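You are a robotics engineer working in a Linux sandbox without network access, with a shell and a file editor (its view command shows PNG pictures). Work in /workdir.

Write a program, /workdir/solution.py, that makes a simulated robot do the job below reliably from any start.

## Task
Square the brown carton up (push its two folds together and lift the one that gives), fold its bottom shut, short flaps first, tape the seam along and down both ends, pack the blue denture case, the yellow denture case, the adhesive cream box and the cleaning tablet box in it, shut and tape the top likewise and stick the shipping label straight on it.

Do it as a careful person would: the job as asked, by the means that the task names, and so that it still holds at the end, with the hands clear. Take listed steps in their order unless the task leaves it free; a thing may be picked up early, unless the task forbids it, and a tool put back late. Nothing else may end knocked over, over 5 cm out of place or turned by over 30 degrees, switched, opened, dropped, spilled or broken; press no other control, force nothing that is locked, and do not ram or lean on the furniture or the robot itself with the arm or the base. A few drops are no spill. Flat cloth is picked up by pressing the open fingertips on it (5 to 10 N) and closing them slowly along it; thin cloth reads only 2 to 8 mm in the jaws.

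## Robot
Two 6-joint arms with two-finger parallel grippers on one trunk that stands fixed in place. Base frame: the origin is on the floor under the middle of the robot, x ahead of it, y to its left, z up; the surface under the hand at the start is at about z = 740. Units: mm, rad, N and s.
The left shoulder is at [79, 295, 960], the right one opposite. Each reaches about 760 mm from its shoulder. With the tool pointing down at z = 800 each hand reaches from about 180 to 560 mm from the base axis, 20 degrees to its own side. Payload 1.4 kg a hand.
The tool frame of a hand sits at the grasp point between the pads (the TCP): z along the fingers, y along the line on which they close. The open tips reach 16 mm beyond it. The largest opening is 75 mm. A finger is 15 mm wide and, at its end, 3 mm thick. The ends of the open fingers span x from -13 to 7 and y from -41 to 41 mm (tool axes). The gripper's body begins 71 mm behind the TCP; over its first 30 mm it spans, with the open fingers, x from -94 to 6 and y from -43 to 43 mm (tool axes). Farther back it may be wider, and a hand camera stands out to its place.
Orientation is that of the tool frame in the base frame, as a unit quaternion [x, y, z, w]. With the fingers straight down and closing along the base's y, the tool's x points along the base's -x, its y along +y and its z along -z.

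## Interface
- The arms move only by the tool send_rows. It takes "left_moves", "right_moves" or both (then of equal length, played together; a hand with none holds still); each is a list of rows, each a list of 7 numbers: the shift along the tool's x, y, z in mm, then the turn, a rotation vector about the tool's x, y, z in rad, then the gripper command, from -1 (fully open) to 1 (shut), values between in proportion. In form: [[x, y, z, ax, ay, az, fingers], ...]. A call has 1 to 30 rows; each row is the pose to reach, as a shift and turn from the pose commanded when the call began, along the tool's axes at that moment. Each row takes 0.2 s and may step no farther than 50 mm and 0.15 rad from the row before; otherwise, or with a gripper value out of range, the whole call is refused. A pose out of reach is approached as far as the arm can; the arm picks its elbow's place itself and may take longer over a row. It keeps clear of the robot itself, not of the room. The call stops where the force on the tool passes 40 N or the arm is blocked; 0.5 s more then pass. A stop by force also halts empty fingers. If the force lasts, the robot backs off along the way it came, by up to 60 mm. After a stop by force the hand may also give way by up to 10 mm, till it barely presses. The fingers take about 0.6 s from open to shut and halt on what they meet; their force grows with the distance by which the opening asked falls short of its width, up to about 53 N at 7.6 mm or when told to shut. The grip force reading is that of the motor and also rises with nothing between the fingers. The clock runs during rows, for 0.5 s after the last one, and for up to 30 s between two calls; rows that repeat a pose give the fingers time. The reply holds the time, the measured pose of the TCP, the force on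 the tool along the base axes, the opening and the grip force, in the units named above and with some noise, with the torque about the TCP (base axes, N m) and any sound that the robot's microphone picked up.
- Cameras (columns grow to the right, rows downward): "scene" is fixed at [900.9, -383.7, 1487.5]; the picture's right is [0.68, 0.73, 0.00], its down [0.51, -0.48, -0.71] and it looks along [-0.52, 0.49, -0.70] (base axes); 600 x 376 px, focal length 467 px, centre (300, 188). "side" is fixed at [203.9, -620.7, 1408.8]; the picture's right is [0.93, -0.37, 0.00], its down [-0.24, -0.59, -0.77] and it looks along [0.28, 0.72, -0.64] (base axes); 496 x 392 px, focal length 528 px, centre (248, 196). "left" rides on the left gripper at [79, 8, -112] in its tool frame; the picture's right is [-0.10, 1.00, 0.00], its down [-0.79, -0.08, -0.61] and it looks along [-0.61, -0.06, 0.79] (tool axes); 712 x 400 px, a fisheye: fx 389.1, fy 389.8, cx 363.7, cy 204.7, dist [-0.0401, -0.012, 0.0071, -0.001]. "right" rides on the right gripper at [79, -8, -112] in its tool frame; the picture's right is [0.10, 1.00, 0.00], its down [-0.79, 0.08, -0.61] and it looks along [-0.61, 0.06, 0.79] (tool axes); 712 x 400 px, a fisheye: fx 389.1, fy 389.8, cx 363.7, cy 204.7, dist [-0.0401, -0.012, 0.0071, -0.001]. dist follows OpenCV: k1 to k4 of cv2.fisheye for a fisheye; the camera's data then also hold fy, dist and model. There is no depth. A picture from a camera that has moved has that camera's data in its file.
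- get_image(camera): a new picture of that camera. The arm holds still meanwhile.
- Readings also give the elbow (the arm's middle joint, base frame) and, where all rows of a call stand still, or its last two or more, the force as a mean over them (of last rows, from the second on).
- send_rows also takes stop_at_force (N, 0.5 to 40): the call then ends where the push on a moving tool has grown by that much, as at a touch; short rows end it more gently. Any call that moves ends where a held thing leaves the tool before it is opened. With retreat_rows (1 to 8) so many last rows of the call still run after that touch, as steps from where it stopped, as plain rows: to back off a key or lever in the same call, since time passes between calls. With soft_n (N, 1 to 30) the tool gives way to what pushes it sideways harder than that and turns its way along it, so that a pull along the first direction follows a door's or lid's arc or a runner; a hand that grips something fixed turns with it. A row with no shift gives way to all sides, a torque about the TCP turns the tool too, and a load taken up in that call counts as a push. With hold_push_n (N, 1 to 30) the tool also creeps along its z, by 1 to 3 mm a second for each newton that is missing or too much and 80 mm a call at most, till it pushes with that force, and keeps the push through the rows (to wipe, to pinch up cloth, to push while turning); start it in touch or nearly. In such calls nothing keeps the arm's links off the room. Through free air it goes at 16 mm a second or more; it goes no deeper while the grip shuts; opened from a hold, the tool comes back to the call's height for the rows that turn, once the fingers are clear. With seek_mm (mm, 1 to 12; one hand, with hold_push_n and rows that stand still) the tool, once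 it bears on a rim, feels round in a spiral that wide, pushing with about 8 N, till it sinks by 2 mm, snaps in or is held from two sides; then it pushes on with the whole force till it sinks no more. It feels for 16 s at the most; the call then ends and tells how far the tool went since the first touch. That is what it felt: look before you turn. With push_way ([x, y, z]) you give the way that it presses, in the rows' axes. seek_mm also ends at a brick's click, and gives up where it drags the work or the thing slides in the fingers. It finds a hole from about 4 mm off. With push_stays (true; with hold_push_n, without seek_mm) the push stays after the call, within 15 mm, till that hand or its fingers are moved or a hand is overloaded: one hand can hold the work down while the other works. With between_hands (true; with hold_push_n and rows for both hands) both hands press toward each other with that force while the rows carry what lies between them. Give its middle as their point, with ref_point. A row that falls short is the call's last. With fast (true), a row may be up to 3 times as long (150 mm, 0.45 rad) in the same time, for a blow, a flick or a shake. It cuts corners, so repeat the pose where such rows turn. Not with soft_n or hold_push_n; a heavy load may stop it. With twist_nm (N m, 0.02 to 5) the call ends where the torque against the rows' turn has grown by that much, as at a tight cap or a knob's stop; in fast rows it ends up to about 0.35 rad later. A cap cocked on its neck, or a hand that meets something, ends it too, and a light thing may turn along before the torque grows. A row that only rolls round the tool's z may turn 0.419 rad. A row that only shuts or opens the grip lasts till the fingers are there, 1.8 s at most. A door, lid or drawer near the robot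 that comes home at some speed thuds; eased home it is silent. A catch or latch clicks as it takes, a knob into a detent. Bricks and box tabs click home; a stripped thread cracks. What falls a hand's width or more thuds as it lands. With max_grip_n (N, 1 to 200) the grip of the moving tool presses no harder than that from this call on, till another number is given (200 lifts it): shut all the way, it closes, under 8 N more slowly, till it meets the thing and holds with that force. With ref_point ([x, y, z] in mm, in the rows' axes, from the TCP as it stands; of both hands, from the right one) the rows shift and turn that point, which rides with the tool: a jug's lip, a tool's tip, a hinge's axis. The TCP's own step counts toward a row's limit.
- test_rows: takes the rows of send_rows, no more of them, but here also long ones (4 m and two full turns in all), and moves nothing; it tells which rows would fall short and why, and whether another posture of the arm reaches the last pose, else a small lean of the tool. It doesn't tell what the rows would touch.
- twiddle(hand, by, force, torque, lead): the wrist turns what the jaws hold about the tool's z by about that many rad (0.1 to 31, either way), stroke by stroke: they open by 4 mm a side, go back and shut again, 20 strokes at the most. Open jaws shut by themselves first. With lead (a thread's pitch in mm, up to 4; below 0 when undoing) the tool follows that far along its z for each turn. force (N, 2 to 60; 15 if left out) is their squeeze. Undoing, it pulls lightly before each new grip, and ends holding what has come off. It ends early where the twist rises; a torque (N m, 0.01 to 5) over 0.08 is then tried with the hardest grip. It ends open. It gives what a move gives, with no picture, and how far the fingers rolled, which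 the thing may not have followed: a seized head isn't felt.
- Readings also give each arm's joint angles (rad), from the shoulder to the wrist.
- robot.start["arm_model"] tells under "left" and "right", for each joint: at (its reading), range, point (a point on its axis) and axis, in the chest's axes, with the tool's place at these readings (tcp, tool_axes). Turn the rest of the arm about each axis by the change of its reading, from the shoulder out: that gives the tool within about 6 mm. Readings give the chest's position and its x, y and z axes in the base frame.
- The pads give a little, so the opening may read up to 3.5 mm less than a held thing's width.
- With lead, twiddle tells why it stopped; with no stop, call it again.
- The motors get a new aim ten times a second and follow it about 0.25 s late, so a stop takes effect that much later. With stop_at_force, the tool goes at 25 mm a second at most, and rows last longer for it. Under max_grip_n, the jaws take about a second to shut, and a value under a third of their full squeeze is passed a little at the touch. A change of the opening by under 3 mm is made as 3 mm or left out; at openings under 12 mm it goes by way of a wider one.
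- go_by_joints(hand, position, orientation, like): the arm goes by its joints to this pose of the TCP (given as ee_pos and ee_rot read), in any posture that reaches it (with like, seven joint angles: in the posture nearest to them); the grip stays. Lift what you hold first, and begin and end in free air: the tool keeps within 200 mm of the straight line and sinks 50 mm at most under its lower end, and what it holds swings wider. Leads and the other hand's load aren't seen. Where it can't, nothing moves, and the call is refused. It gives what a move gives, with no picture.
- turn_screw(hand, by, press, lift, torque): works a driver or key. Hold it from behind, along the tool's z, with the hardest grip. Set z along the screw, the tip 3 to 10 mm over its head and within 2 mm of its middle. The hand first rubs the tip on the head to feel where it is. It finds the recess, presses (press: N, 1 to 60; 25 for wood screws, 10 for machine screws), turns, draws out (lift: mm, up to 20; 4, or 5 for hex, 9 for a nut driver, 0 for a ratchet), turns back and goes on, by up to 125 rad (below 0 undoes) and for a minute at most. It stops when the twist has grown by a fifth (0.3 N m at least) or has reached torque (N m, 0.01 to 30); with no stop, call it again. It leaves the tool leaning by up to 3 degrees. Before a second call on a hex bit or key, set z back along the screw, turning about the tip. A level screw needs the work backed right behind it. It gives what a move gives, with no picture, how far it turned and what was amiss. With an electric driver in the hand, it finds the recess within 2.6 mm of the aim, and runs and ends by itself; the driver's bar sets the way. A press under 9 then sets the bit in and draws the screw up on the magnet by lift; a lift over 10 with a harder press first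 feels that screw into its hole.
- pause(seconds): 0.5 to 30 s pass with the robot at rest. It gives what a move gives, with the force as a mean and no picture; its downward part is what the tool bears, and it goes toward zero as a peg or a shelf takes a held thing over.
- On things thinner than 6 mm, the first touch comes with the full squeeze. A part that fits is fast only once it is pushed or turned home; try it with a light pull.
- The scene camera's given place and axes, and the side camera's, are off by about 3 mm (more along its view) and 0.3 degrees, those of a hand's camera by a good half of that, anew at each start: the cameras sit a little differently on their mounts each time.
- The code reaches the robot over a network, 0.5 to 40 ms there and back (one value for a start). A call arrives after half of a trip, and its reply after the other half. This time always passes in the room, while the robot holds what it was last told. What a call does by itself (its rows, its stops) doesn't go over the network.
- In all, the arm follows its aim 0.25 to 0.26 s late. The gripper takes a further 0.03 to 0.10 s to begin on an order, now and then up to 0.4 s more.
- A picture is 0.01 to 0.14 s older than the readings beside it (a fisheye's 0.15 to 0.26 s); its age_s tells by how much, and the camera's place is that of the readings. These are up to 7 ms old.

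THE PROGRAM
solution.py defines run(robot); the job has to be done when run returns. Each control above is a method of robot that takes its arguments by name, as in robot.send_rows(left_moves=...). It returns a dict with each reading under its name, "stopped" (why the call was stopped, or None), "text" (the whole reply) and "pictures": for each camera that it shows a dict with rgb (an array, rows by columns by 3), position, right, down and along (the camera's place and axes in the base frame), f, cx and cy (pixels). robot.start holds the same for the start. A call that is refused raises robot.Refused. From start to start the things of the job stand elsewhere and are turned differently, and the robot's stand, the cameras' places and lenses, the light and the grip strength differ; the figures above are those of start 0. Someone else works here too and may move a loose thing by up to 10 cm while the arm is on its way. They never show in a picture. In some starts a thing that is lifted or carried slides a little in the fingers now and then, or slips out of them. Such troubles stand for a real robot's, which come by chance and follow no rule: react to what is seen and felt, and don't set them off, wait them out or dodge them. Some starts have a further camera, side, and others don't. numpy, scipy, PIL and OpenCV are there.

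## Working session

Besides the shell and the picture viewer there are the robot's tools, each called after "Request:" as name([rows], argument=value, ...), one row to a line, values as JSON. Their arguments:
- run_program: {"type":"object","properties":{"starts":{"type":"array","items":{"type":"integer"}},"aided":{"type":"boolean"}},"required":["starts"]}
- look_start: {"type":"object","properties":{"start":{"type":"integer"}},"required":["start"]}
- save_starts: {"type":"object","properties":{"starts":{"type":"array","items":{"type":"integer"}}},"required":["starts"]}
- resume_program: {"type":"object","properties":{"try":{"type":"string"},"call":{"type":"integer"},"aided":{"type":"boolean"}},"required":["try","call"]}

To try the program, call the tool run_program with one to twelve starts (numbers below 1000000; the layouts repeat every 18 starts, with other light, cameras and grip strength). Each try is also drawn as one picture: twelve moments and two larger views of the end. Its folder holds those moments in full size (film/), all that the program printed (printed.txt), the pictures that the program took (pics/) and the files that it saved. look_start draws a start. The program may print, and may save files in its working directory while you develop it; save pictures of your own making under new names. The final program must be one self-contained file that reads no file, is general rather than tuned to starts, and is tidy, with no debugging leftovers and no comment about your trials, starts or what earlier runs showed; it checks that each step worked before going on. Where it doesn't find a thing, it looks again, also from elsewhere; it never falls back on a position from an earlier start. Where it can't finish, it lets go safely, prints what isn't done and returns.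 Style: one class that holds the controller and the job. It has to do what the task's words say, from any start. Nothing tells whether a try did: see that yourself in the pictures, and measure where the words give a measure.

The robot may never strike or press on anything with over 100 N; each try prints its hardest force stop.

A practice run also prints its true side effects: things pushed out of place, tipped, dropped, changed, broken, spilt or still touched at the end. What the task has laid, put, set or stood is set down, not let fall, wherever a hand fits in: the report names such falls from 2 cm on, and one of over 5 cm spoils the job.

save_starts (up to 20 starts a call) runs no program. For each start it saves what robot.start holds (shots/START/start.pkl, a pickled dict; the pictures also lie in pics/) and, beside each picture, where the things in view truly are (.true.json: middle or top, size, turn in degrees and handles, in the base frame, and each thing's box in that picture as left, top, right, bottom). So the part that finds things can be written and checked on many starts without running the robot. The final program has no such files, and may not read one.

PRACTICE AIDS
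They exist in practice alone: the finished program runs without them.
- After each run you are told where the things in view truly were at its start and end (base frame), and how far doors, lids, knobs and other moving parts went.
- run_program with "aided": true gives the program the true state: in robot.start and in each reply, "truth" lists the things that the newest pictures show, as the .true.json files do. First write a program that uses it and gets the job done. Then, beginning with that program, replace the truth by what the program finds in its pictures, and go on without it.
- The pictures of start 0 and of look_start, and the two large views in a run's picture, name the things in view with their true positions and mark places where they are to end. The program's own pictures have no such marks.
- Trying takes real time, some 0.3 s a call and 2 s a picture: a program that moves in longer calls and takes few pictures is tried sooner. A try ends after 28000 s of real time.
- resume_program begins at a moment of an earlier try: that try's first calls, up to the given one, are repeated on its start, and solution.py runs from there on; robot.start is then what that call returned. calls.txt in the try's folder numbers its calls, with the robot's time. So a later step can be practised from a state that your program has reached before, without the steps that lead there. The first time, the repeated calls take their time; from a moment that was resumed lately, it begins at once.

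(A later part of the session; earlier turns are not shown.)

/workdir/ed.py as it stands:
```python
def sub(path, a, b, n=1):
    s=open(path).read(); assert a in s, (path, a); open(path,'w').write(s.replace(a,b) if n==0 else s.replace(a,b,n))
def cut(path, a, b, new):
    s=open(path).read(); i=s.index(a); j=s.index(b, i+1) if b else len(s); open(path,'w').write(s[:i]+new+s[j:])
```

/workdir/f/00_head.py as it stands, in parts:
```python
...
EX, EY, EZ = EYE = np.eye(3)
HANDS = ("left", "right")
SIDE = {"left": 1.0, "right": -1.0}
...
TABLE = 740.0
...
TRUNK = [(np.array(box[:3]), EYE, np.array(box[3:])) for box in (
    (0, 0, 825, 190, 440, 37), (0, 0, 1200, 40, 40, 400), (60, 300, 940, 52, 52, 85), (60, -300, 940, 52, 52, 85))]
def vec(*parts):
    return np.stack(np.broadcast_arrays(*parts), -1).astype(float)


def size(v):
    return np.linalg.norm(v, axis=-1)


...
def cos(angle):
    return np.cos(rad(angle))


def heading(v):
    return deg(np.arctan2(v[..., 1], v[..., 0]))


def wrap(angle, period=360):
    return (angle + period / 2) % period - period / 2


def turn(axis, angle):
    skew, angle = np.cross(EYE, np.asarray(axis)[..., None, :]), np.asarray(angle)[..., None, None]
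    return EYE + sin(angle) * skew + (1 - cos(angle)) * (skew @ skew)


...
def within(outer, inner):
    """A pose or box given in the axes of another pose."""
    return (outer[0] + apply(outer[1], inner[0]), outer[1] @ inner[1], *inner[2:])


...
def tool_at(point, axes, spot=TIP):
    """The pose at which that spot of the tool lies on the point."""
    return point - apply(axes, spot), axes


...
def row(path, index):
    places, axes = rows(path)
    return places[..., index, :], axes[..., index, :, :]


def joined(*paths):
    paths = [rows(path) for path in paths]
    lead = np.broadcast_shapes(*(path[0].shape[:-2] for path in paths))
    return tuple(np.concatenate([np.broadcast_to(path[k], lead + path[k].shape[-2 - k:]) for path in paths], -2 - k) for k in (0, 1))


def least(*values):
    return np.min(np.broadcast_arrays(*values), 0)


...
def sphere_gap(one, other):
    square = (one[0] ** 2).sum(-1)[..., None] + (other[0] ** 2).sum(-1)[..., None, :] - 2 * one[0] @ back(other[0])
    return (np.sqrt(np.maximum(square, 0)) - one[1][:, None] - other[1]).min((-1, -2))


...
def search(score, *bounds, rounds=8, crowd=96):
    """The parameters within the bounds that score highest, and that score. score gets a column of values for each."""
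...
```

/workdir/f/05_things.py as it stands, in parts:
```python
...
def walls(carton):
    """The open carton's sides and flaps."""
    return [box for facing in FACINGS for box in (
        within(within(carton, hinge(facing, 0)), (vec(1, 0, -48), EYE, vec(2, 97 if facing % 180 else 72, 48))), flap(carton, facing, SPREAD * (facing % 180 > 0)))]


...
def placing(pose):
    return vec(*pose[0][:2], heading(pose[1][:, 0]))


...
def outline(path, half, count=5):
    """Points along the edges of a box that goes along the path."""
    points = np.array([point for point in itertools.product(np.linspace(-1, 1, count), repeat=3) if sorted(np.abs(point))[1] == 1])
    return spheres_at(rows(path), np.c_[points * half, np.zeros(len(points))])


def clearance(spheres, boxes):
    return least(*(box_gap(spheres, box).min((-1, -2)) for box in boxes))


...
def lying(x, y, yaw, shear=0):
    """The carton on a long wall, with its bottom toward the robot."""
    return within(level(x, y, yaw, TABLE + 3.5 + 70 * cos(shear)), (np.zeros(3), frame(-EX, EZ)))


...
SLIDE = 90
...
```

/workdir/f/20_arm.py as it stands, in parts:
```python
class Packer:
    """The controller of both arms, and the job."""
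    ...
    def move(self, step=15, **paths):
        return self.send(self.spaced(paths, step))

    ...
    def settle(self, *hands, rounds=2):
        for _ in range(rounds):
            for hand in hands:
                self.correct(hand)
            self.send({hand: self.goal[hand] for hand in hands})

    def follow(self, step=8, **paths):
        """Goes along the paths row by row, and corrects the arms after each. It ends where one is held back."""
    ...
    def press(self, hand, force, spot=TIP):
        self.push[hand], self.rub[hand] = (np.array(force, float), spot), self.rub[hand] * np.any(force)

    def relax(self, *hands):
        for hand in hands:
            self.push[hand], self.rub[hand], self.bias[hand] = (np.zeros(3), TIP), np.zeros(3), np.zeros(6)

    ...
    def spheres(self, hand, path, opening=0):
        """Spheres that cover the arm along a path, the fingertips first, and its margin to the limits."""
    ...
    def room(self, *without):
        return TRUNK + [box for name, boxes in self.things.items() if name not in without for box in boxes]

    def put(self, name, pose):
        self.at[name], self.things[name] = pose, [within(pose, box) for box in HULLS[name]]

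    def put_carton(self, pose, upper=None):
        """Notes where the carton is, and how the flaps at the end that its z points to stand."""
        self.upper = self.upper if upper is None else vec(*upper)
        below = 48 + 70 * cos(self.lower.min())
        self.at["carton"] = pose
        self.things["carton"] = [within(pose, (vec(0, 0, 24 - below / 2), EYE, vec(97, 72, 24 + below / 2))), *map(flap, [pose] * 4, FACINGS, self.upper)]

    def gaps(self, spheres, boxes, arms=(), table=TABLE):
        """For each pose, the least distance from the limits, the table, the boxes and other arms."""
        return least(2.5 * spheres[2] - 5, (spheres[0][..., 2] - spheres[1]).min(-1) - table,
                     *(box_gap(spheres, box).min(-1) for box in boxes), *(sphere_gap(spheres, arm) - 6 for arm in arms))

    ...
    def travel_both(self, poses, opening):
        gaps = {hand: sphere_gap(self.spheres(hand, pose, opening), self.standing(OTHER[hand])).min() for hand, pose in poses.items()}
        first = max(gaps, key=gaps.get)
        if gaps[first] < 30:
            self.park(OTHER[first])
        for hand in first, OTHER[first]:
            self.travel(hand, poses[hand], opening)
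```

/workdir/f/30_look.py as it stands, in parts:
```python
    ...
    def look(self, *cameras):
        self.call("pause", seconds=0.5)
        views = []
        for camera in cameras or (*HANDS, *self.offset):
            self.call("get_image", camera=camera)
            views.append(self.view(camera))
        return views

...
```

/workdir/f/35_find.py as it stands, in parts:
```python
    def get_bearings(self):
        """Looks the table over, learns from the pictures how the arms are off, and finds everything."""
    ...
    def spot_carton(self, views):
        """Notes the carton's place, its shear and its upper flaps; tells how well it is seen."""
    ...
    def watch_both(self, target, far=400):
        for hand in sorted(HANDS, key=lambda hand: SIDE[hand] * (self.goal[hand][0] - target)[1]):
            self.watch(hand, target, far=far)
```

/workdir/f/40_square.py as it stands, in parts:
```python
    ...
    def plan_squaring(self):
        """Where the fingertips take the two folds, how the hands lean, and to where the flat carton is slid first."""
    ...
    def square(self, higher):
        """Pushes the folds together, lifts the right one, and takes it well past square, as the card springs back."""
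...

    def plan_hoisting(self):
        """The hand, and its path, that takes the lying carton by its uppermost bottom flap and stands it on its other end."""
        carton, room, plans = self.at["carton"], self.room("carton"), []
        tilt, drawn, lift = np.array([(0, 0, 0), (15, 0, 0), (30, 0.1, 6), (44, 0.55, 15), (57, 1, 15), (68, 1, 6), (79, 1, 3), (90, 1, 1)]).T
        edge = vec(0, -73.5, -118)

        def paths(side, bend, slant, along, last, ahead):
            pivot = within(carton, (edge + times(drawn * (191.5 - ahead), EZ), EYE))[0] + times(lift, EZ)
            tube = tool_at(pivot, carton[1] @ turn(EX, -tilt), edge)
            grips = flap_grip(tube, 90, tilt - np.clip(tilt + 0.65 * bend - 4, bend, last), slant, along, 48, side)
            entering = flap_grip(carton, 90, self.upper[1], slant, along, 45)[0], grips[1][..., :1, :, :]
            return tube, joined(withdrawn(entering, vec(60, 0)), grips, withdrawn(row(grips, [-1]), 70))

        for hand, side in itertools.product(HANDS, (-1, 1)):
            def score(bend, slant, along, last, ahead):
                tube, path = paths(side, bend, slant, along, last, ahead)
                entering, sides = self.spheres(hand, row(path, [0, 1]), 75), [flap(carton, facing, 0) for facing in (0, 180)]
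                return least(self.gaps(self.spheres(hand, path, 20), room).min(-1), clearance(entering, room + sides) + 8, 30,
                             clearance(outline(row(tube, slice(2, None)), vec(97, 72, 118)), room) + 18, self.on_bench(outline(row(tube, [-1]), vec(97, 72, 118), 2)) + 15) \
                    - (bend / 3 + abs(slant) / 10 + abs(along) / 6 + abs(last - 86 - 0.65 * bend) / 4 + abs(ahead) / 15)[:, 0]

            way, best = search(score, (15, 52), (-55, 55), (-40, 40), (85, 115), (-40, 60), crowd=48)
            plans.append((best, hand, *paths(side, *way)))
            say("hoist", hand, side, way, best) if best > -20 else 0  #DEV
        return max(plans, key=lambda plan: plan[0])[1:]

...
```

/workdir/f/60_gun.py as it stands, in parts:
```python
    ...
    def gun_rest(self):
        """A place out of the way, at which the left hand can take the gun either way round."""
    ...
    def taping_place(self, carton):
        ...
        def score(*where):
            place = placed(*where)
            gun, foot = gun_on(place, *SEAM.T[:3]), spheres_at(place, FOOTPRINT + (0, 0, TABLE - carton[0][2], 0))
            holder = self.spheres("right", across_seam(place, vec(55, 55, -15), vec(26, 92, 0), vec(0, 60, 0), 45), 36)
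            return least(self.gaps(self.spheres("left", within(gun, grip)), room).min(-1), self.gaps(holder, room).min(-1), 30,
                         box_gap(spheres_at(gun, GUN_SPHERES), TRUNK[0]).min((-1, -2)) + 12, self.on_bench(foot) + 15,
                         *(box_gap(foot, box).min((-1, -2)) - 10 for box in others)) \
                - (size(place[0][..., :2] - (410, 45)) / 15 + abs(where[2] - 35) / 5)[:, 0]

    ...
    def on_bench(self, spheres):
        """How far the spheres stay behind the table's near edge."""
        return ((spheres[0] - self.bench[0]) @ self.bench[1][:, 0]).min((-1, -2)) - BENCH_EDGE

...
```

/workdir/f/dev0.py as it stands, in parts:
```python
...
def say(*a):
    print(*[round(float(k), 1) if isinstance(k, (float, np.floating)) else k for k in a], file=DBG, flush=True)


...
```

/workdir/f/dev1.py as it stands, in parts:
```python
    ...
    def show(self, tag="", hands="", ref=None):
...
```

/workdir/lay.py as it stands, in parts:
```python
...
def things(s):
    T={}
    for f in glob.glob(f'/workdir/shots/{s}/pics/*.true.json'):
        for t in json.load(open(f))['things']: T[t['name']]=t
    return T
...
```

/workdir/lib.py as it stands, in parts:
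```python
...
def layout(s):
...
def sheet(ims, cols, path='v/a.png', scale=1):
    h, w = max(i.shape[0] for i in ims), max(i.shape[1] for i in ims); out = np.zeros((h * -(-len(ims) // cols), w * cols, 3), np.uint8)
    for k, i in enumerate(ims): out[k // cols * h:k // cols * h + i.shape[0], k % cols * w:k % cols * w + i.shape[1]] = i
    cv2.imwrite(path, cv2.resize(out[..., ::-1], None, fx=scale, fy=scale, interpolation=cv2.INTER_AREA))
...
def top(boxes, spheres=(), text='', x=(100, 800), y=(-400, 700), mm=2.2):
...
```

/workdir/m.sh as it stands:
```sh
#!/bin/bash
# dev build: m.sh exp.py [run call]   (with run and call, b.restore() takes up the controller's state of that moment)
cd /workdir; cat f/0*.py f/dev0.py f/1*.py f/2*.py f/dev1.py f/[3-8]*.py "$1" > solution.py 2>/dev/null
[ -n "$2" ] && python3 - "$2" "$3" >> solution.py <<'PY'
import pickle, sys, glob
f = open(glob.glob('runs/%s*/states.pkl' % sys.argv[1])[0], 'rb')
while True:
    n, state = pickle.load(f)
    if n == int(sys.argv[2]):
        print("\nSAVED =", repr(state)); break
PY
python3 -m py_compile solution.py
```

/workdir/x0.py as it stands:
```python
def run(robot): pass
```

```bash
cd /workdir && cp f/40_square.py src/square_hoist_old.py && cp f/55_turn.py src/turn_old2.py && python3 - <<'EOF'
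from ed import *
cut('f/40_square.py', '\n    def plan_hoisting', None, '')
EOF
cat > f/55_turn.py <<'EOF'

    # Moving the carton

    def plan_pinching(self, facing, pitch, wanted, play):
        """The carton's way to about the wanted place and turn, tumbling forward by the pitch, and the hands' on two opposite walls."""
        (place, axes), room, share = self.at["carton"], self.room("carton"), np.linspace(0, 1, 7)
        ends = vec(*(48 + 70 * cos(flaps.min()) for flaps in (self.upper, self.lower))).clip(51)
        bulk = vec(0, 0, (ends[0] - ends[1]) / 2), EYE, vec(98, 73, ends.mean())
        first = wanted[2] + wrap(heading(axes @ turn(EZ, facing)[:, 0]) - 90 - wanted[2], 180)
        spot, half = vec(-38, 0, -5 * axes[2, 2]) if pitch else vec(0, 0, 20), 73.5 if facing else 98.5

        def carrying(x, y, yaw):
            across = turn(EZ, first + share * (yaw - first))
            turned = across @ turn(EY, share * pitch) @ turn(EZ, -first) @ axes
            high = TABLE + abs(turned[..., 2, :]) @ bulk[2] - turned[..., 2, :] @ bulk[0] + 8 * (share % 1 > 0)
            return vec(place[0] + share * (x - place[0]), place[1] + share * (y - place[1]), high), turned, across

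        def pinching(hand, path, cone, aim, off=0):
            point = within((path[0], path[2] @ turn(EY, share * pitch)), (spot + SIDE[hand] * (half + off) * EY, EYE))[0]
            return tool_at(point, path[2] @ turn(EY, aim + share * pitch * 5 / 6) @ turn(EX, SIDE[hand] * (90 - cone)))

        def score(x, y, yaw, *ways):
            path = carrying(x, y, yaw)
            arms = [self.spheres(hand, joined(row(pinching(hand, path, *way, 25), [0]), pinching(hand, path, *way))) for hand, way in zip(HANDS, (ways[:2], ways[2:]))]
            rim = outline(row(within(path[:2], bulk)[:2], [3, 5, 6]), bulk[2])
            return least(self.gaps(arms[0], room, arms[1:]), self.gaps(arms[1], room), 30).min(-1) + least(clearance(rim, room), self.on_bench(rim), 15) \
                - ((ways[0] + ways[2]) / 10 + np.hypot(x - wanted[0], y - wanted[1]) / 10 + abs(yaw - wanted[2]) / 3)[:, 0]

        way, best = search(score, *zip(np.subtract(wanted, play), np.add(wanted, play)), *[(43, 60), (85, 200)] * 2, crowd=64, rounds=12)
        say("pinch", first, way, best)  #DEV
        path = carrying(*way[:3])
        return path, lambda off: {hand: pinching(hand, path, *lean, off) for hand, lean in zip(HANDS, (way[3:5], way[5:]))}

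    def move_carton(self, facing, pitch, wanted, play=(0, 0, 0), force=9):
        path, pinching = self.plan_pinching(facing, pitch, wanted, play)

        def hands(k, off=0):
            return {hand: row(way, k) for hand, way in pinching(off).items()}

        self.travel_both(hands(0, 28), 0)
        self.look()  #DEV
        self.follow(15, **hands(0, 12))
        self.settle(*HANDS, rounds=1)
        self.move(4, **hands(0))
        for k in range(7):
            for hand in HANDS:
                self.press(hand, -force * SIDE[hand] * path[2][k, :, 1])
            self.follow(20, **hands(k))
            self.show("gap %d" % size(self.point("left") - self.point("right")), "lr", (path[0][k], path[2][k]))  #DEV
            if size(self.point("left") - self.point("right")) < (135 if facing else 185):
                break
        self.relax(*HANDS)
        self.move(**hands([k] * 3))
        self.move(6, **hands(k, 28))
        self.put_carton(row(path[:2], k))
EOF
cat > x1.py <<'EOF'


def run(robot):
    b = Packer(robot)
    b.get_bearings()
    say("CALL", b.calls, b.now["time"])
    for higher in (0, 0), (0, -2), (1.5, 1.5):
        if b.square(dict(zip(HANDS, higher))):
            break
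    else:
        return
    say("CALL", b.calls, b.now["time"])
    b.watch_both(b.at["carton"][0])
    b.spot_carton(b.look())
    b.move_carton(0, 90, (*b.at["carton"][0][:2], -25), (60, 60, 40), 6)
    b.watch_both(b.at["carton"][0])
    b.spot_carton(b.look())
    say("CALL", b.calls, b.now["time"])
EOF
./m.sh x0.py; cat > t_x.py <<'EOF'
from lib import *
import time
ims = []
for s in map(int, sys.argv[1:]):
    b = layout(s); t = time.time(); print('---', s)
    along, place, leans = b.plan_squaring()
    b.put_carton(lying(*placing(within(place, (vec(0, 70 - SLIDE, 0), EYE)))))
    b.put('gun', b.gun_rest())
    path, _ = b.plan_pinching(0, 90, (*b.at["carton"][0][:2], -25), (60, 60, 40)); b.put_carton(row(path[:2], -1))
    path, _ = b.plan_pinching(90, 0, (400, 30, 22), (40, 40, 0)); b.put_carton(row(path[:2], -1))
    b.things['bench'] = [within(b.bench, (vec(141, -7, 0), EYE, vec(306, 412, 0))), TRUNK[0]]
    b.things['leaflet'] = [within(b.bench, (vec(335, 75, 0), EYE, vec(100, 210, 0)))]
    ims.append(top(b.things, text=s, mm=2.6))
sheet(ims, 4)
EOF
time python3 t_x.py $(seq 0 17) | grep -v '^squ\|^gun' | sed -E 's/  +/ /g' | tr '\n' ' ' | sed 's/---/\n/g'
```

```text
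 0 pinch -1.1 [444.7 72. 1.9 60. 115.5 53.8 117.1] 19.9 pinch 91.9 [434.7 28.9 22. 43. 174.2 60. 114.7] -163.6 
 1 pinch 15.6 [463.6 61.8 2. 51.7 120.8 51.4 117.7] -4.8 pinch 92.0 [427.2 29.4 22. 43. 175.6 60. 115.4] -185.8 
 2 pinch -11.5 [407.9 36.6 -13.4 46.8 114.4 46.4 162.6] -22.3 pinch 76.6 [363.1 14.9 22. 43. 165.1 59.3 107.5] -11.0 
 3 pinch 13.9 [381.5 130.7 -11.1 43. 121.4 48.3 138.3] -30.3 pinch 78.9 [385.8 68.3 22. 47. 171.6 60. 112.3] 8.4 
 4 pinch -5.8 [468.8 37.1 -1.7 55.3 114.9 51.3 118. ] 4.5 pinch 88.3 [440. 7.5 22. 43. 180.5 60. 115. ] -180.8 
 5 pinch 3.8 [401.9 72.5 -8.4 43. 118.3 52.2 129.4] 4.6 pinch 81.6 [389.7 23.4 22. 43. 171.7 60. 99. ] -16.2 
 6 pinch -3.3 [402.9 164.6 -11.3 49.1 107.7 54.6 158.1] -1.6 pinch 78.7 [385.4 29.7 22. 43. 137.9 59.8 106.8] -14.7 
 7 pinch 13.4 [468.5 -33.3 0.7 55.9 117.3 55.8 114.2] -3.0 pinch 90.7 [440. 14. 22. 43. 176.2 60. 121.1] -172.5 
 8 pinch 3.2 [407.6 101.5 -3. 43.2 116.6 55.6 132. ] 12.6 pinch 87.0 [400.1 30. 22. 46.8 190.4 60. 104. ] -78.4 
 9 pinch 1.2 [477. 57.9 -3. 58.9 110.8 50.3 117.3] 4.6 pinch 87.0 [440. 37.8 22. 43. 177.8 60. 112.3] -176.6 
 10 pinch 2.3 [457.4 38. 1. 44.4 120.8 56.7 116.8] 8.2 pinch 91.0 [414.3 15.3 22. 43. 198.7 60. 116.2] -166.2 
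 11 pinch 5.8 [443.8 118.6 2.4 58.2 115.7 55. 114. ] 11.9 pinch 92.4 [433.8 55.9 22. 43.2 173.5 60. 110.4] -180.3 
 12 pinch 19.2 [370.9 363.6 6.8 53. 111.6 43.3 103.6] -39.1 pinch 96.8 [432.3 70. 22. 43.1 135.6 60. 90.6] -233.5 
 13 pinch 8.1 [466.8 98.6 2.9 43.1 119.2 55.7 110.7] -17.4 pinch 92.9 [436.4 31. 22. 43. 158.1 60. 113.9] -206.0 
 14 pinch 4.6 [442.4 60.2 1.9 43. 121.8 44.6 126.2] 9.4 pinch 91.9 [405.3 28.2 22. 43.8 180.5 60. 113.8] -156.4 
 15 pinch 0.6 [340.1 19.9 1.5 44.1 157.3 52. 151.4] -24.2 pinch 91.5 [379.2 20.4 22. 60. 199.8 54.9 153.8] -104.7 
 16 pinch -7.0 [397.3 31.5 -12.5 43.4 115.1 51.2 153. ] 12.8 pinch 77.5 [399.9 30. 22. 43. 168.5 58.7 116.4] -12.8 
 17 pinch -13.9 [456.6 -58. -9.5 43.3 114.2 46.6 121.5] -22.0 pinch 80.5 [421.9 -6.1 22. 43. 193.2 60. 116.7] -97.1 
real	1m8.936s
user	1m6.386s
sys	0m2.742s
```

```bash
cd /workdir && python3 - <<'EOF'
from ed import *
sub('f/55_turn.py', '''            rim = outline(row(within(path[:2], bulk)[:2], [3, 5, 6]), bulk[2])
''', '''            rim, foot = (outline(row(within(path[:2], bulk)[:2], k), bulk[2]) for k in ([3, 5, 6], [6]))
            if len(x) == 1: say("   ", *(self.gaps(arm, room).min() for arm in arms), sphere_gap(*arms).min(), clearance(rim, room)[0], self.on_bench(foot)[0])  #DEV
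''')
sub('f/55_turn.py', 'self.on_bench(rim)', 'self.on_bench(foot)')
sub('f/55_turn.py', 'say("pinch", first, way, best)', 'say("pinch", first, way, best); best < 15 and score(*way[:, None, None])')
sub('t_x.py', ", -25), (60", ", 0), (60")
sub('x1.py', ", -25), (60", ", 0), (60")
sub('t_x.py', "    path, _ = b.plan_pinching(90, 0, (400, 30, 22), (40, 40, 0)); b.put_carton(row(path[:2], -1))\n", "")
EOF
./m.sh x0.py; python3 t_x.py $(seq 0 17) | grep -v '^squ\|^gun' | sed -E 's/  +/ /g' | tr '\n' ' ' | sed 's/---/\n/g'; ./m.sh x1.py; cat t_dry.py; timeout 300 python3 t_dry.py 5 2>&1 | tail -5; tail -5 dbg.txt
```

```text
 0 pinch -1.1 [434.8 77. 1.7 45.5 119.9 44.6 126.8] 27.4 
 1 pinch 15.6 [413.6 101. 5.2 43.1 126.9 43.2 128.8] 19.7 
 2 pinch -11.5 [352.5 29.3 -13.9 47. 116.9 51.2 162.5] 9.5  9.6 9.6 193.4 44.1 28.5 
 3 pinch 13.9 [333.1 85.4 17.9 46.6 164.1 46.6 127.4] -0.8  5.1 7.7 193.6 20.7 16.2 
 4 pinch -5.8 [467.4 43.2 0.7 45.6 118.2 43. 121.5] 13.7  8.8 24.5 193.8 15.3 65.0 
 5 pinch 3.8 [391. 92.4 0. 43. 118.3 49.5 138.7] 11.8  6.6 18.4 193.6 30.5 73.6 
 6 pinch -3.3 [333.6 184.7 -0.2 43. 126.2 46.2 162.4] 0.4  -2.4 3.7 193.8 56.7 38.8 
 7 pinch 13.4 [403.1 6.7 -1.2 45.4 123.1 44.2 135.4] 17.5 
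 8 pinch 3.2 [399.4 147.7 0.5 43. 116.1 46.2 125.3] 22.3 
 9 pinch 1.2 [462.9 58.7 0. 43. 119.8 43.2 121.7] 13.0  8.8 30.0 193.9 15.5 74.6 
 10 pinch 2.3 [403. 16.3 0.3 43. 124.6 46.4 126.2] 30.8 
 11 pinch 5.8 [425.5 116. 5.1 44. 120.3 43.4 121.8] 28.6 
 12 pinch 19.2 [337.2 298.4 4.5 44.1 117.6 58.5 101.8] -13.5  -15.9 -7.3 193.2 33.3 22.2 
 13 pinch 8.1 [417.3 85.5 0.3 43.1 120.9 45.5 117.6] 16.5 
 14 pinch 4.6 [399.4 62.9 -0.1 44.4 122. 43.7 141.3] 18.6 
 15 pinch 0.6 [279.9 20.5 0.7 52.6 157.2 47. 161.8] 0.5  0.5 1.8 193.3 15.7 25.2 
 16 pinch -7.0 [411.5 54.7 -5.5 43.3 118.9 43.1 148.8] 18.4 
 17 pinch -13.9 [389.8 -27.9 -18.2 52.5 110.4 52.3 158.8] 4.6  8.5 8.7 193.1 15.9 22.7 from lib import *
import time
for s in map(int, sys.argv[1:]):
    t = time.time(); r = fake.Fake(s); print('start', s); run(r); print(round(time.time() - t), 's real', round(r.t), 's sim')
BLOCKED 150 21.1 25.9
150 gap 159 |l [-50.  81.  10.] e [-12. -17.  10.] 6 F [-3.  3.  2.] |r [-49. -77.  14.] e [-11.  21.  14.] 6 F [-3. -3.  2.]
  seen 159 carton q40
CALL 159 194.4
32 s real 194 s sim
```

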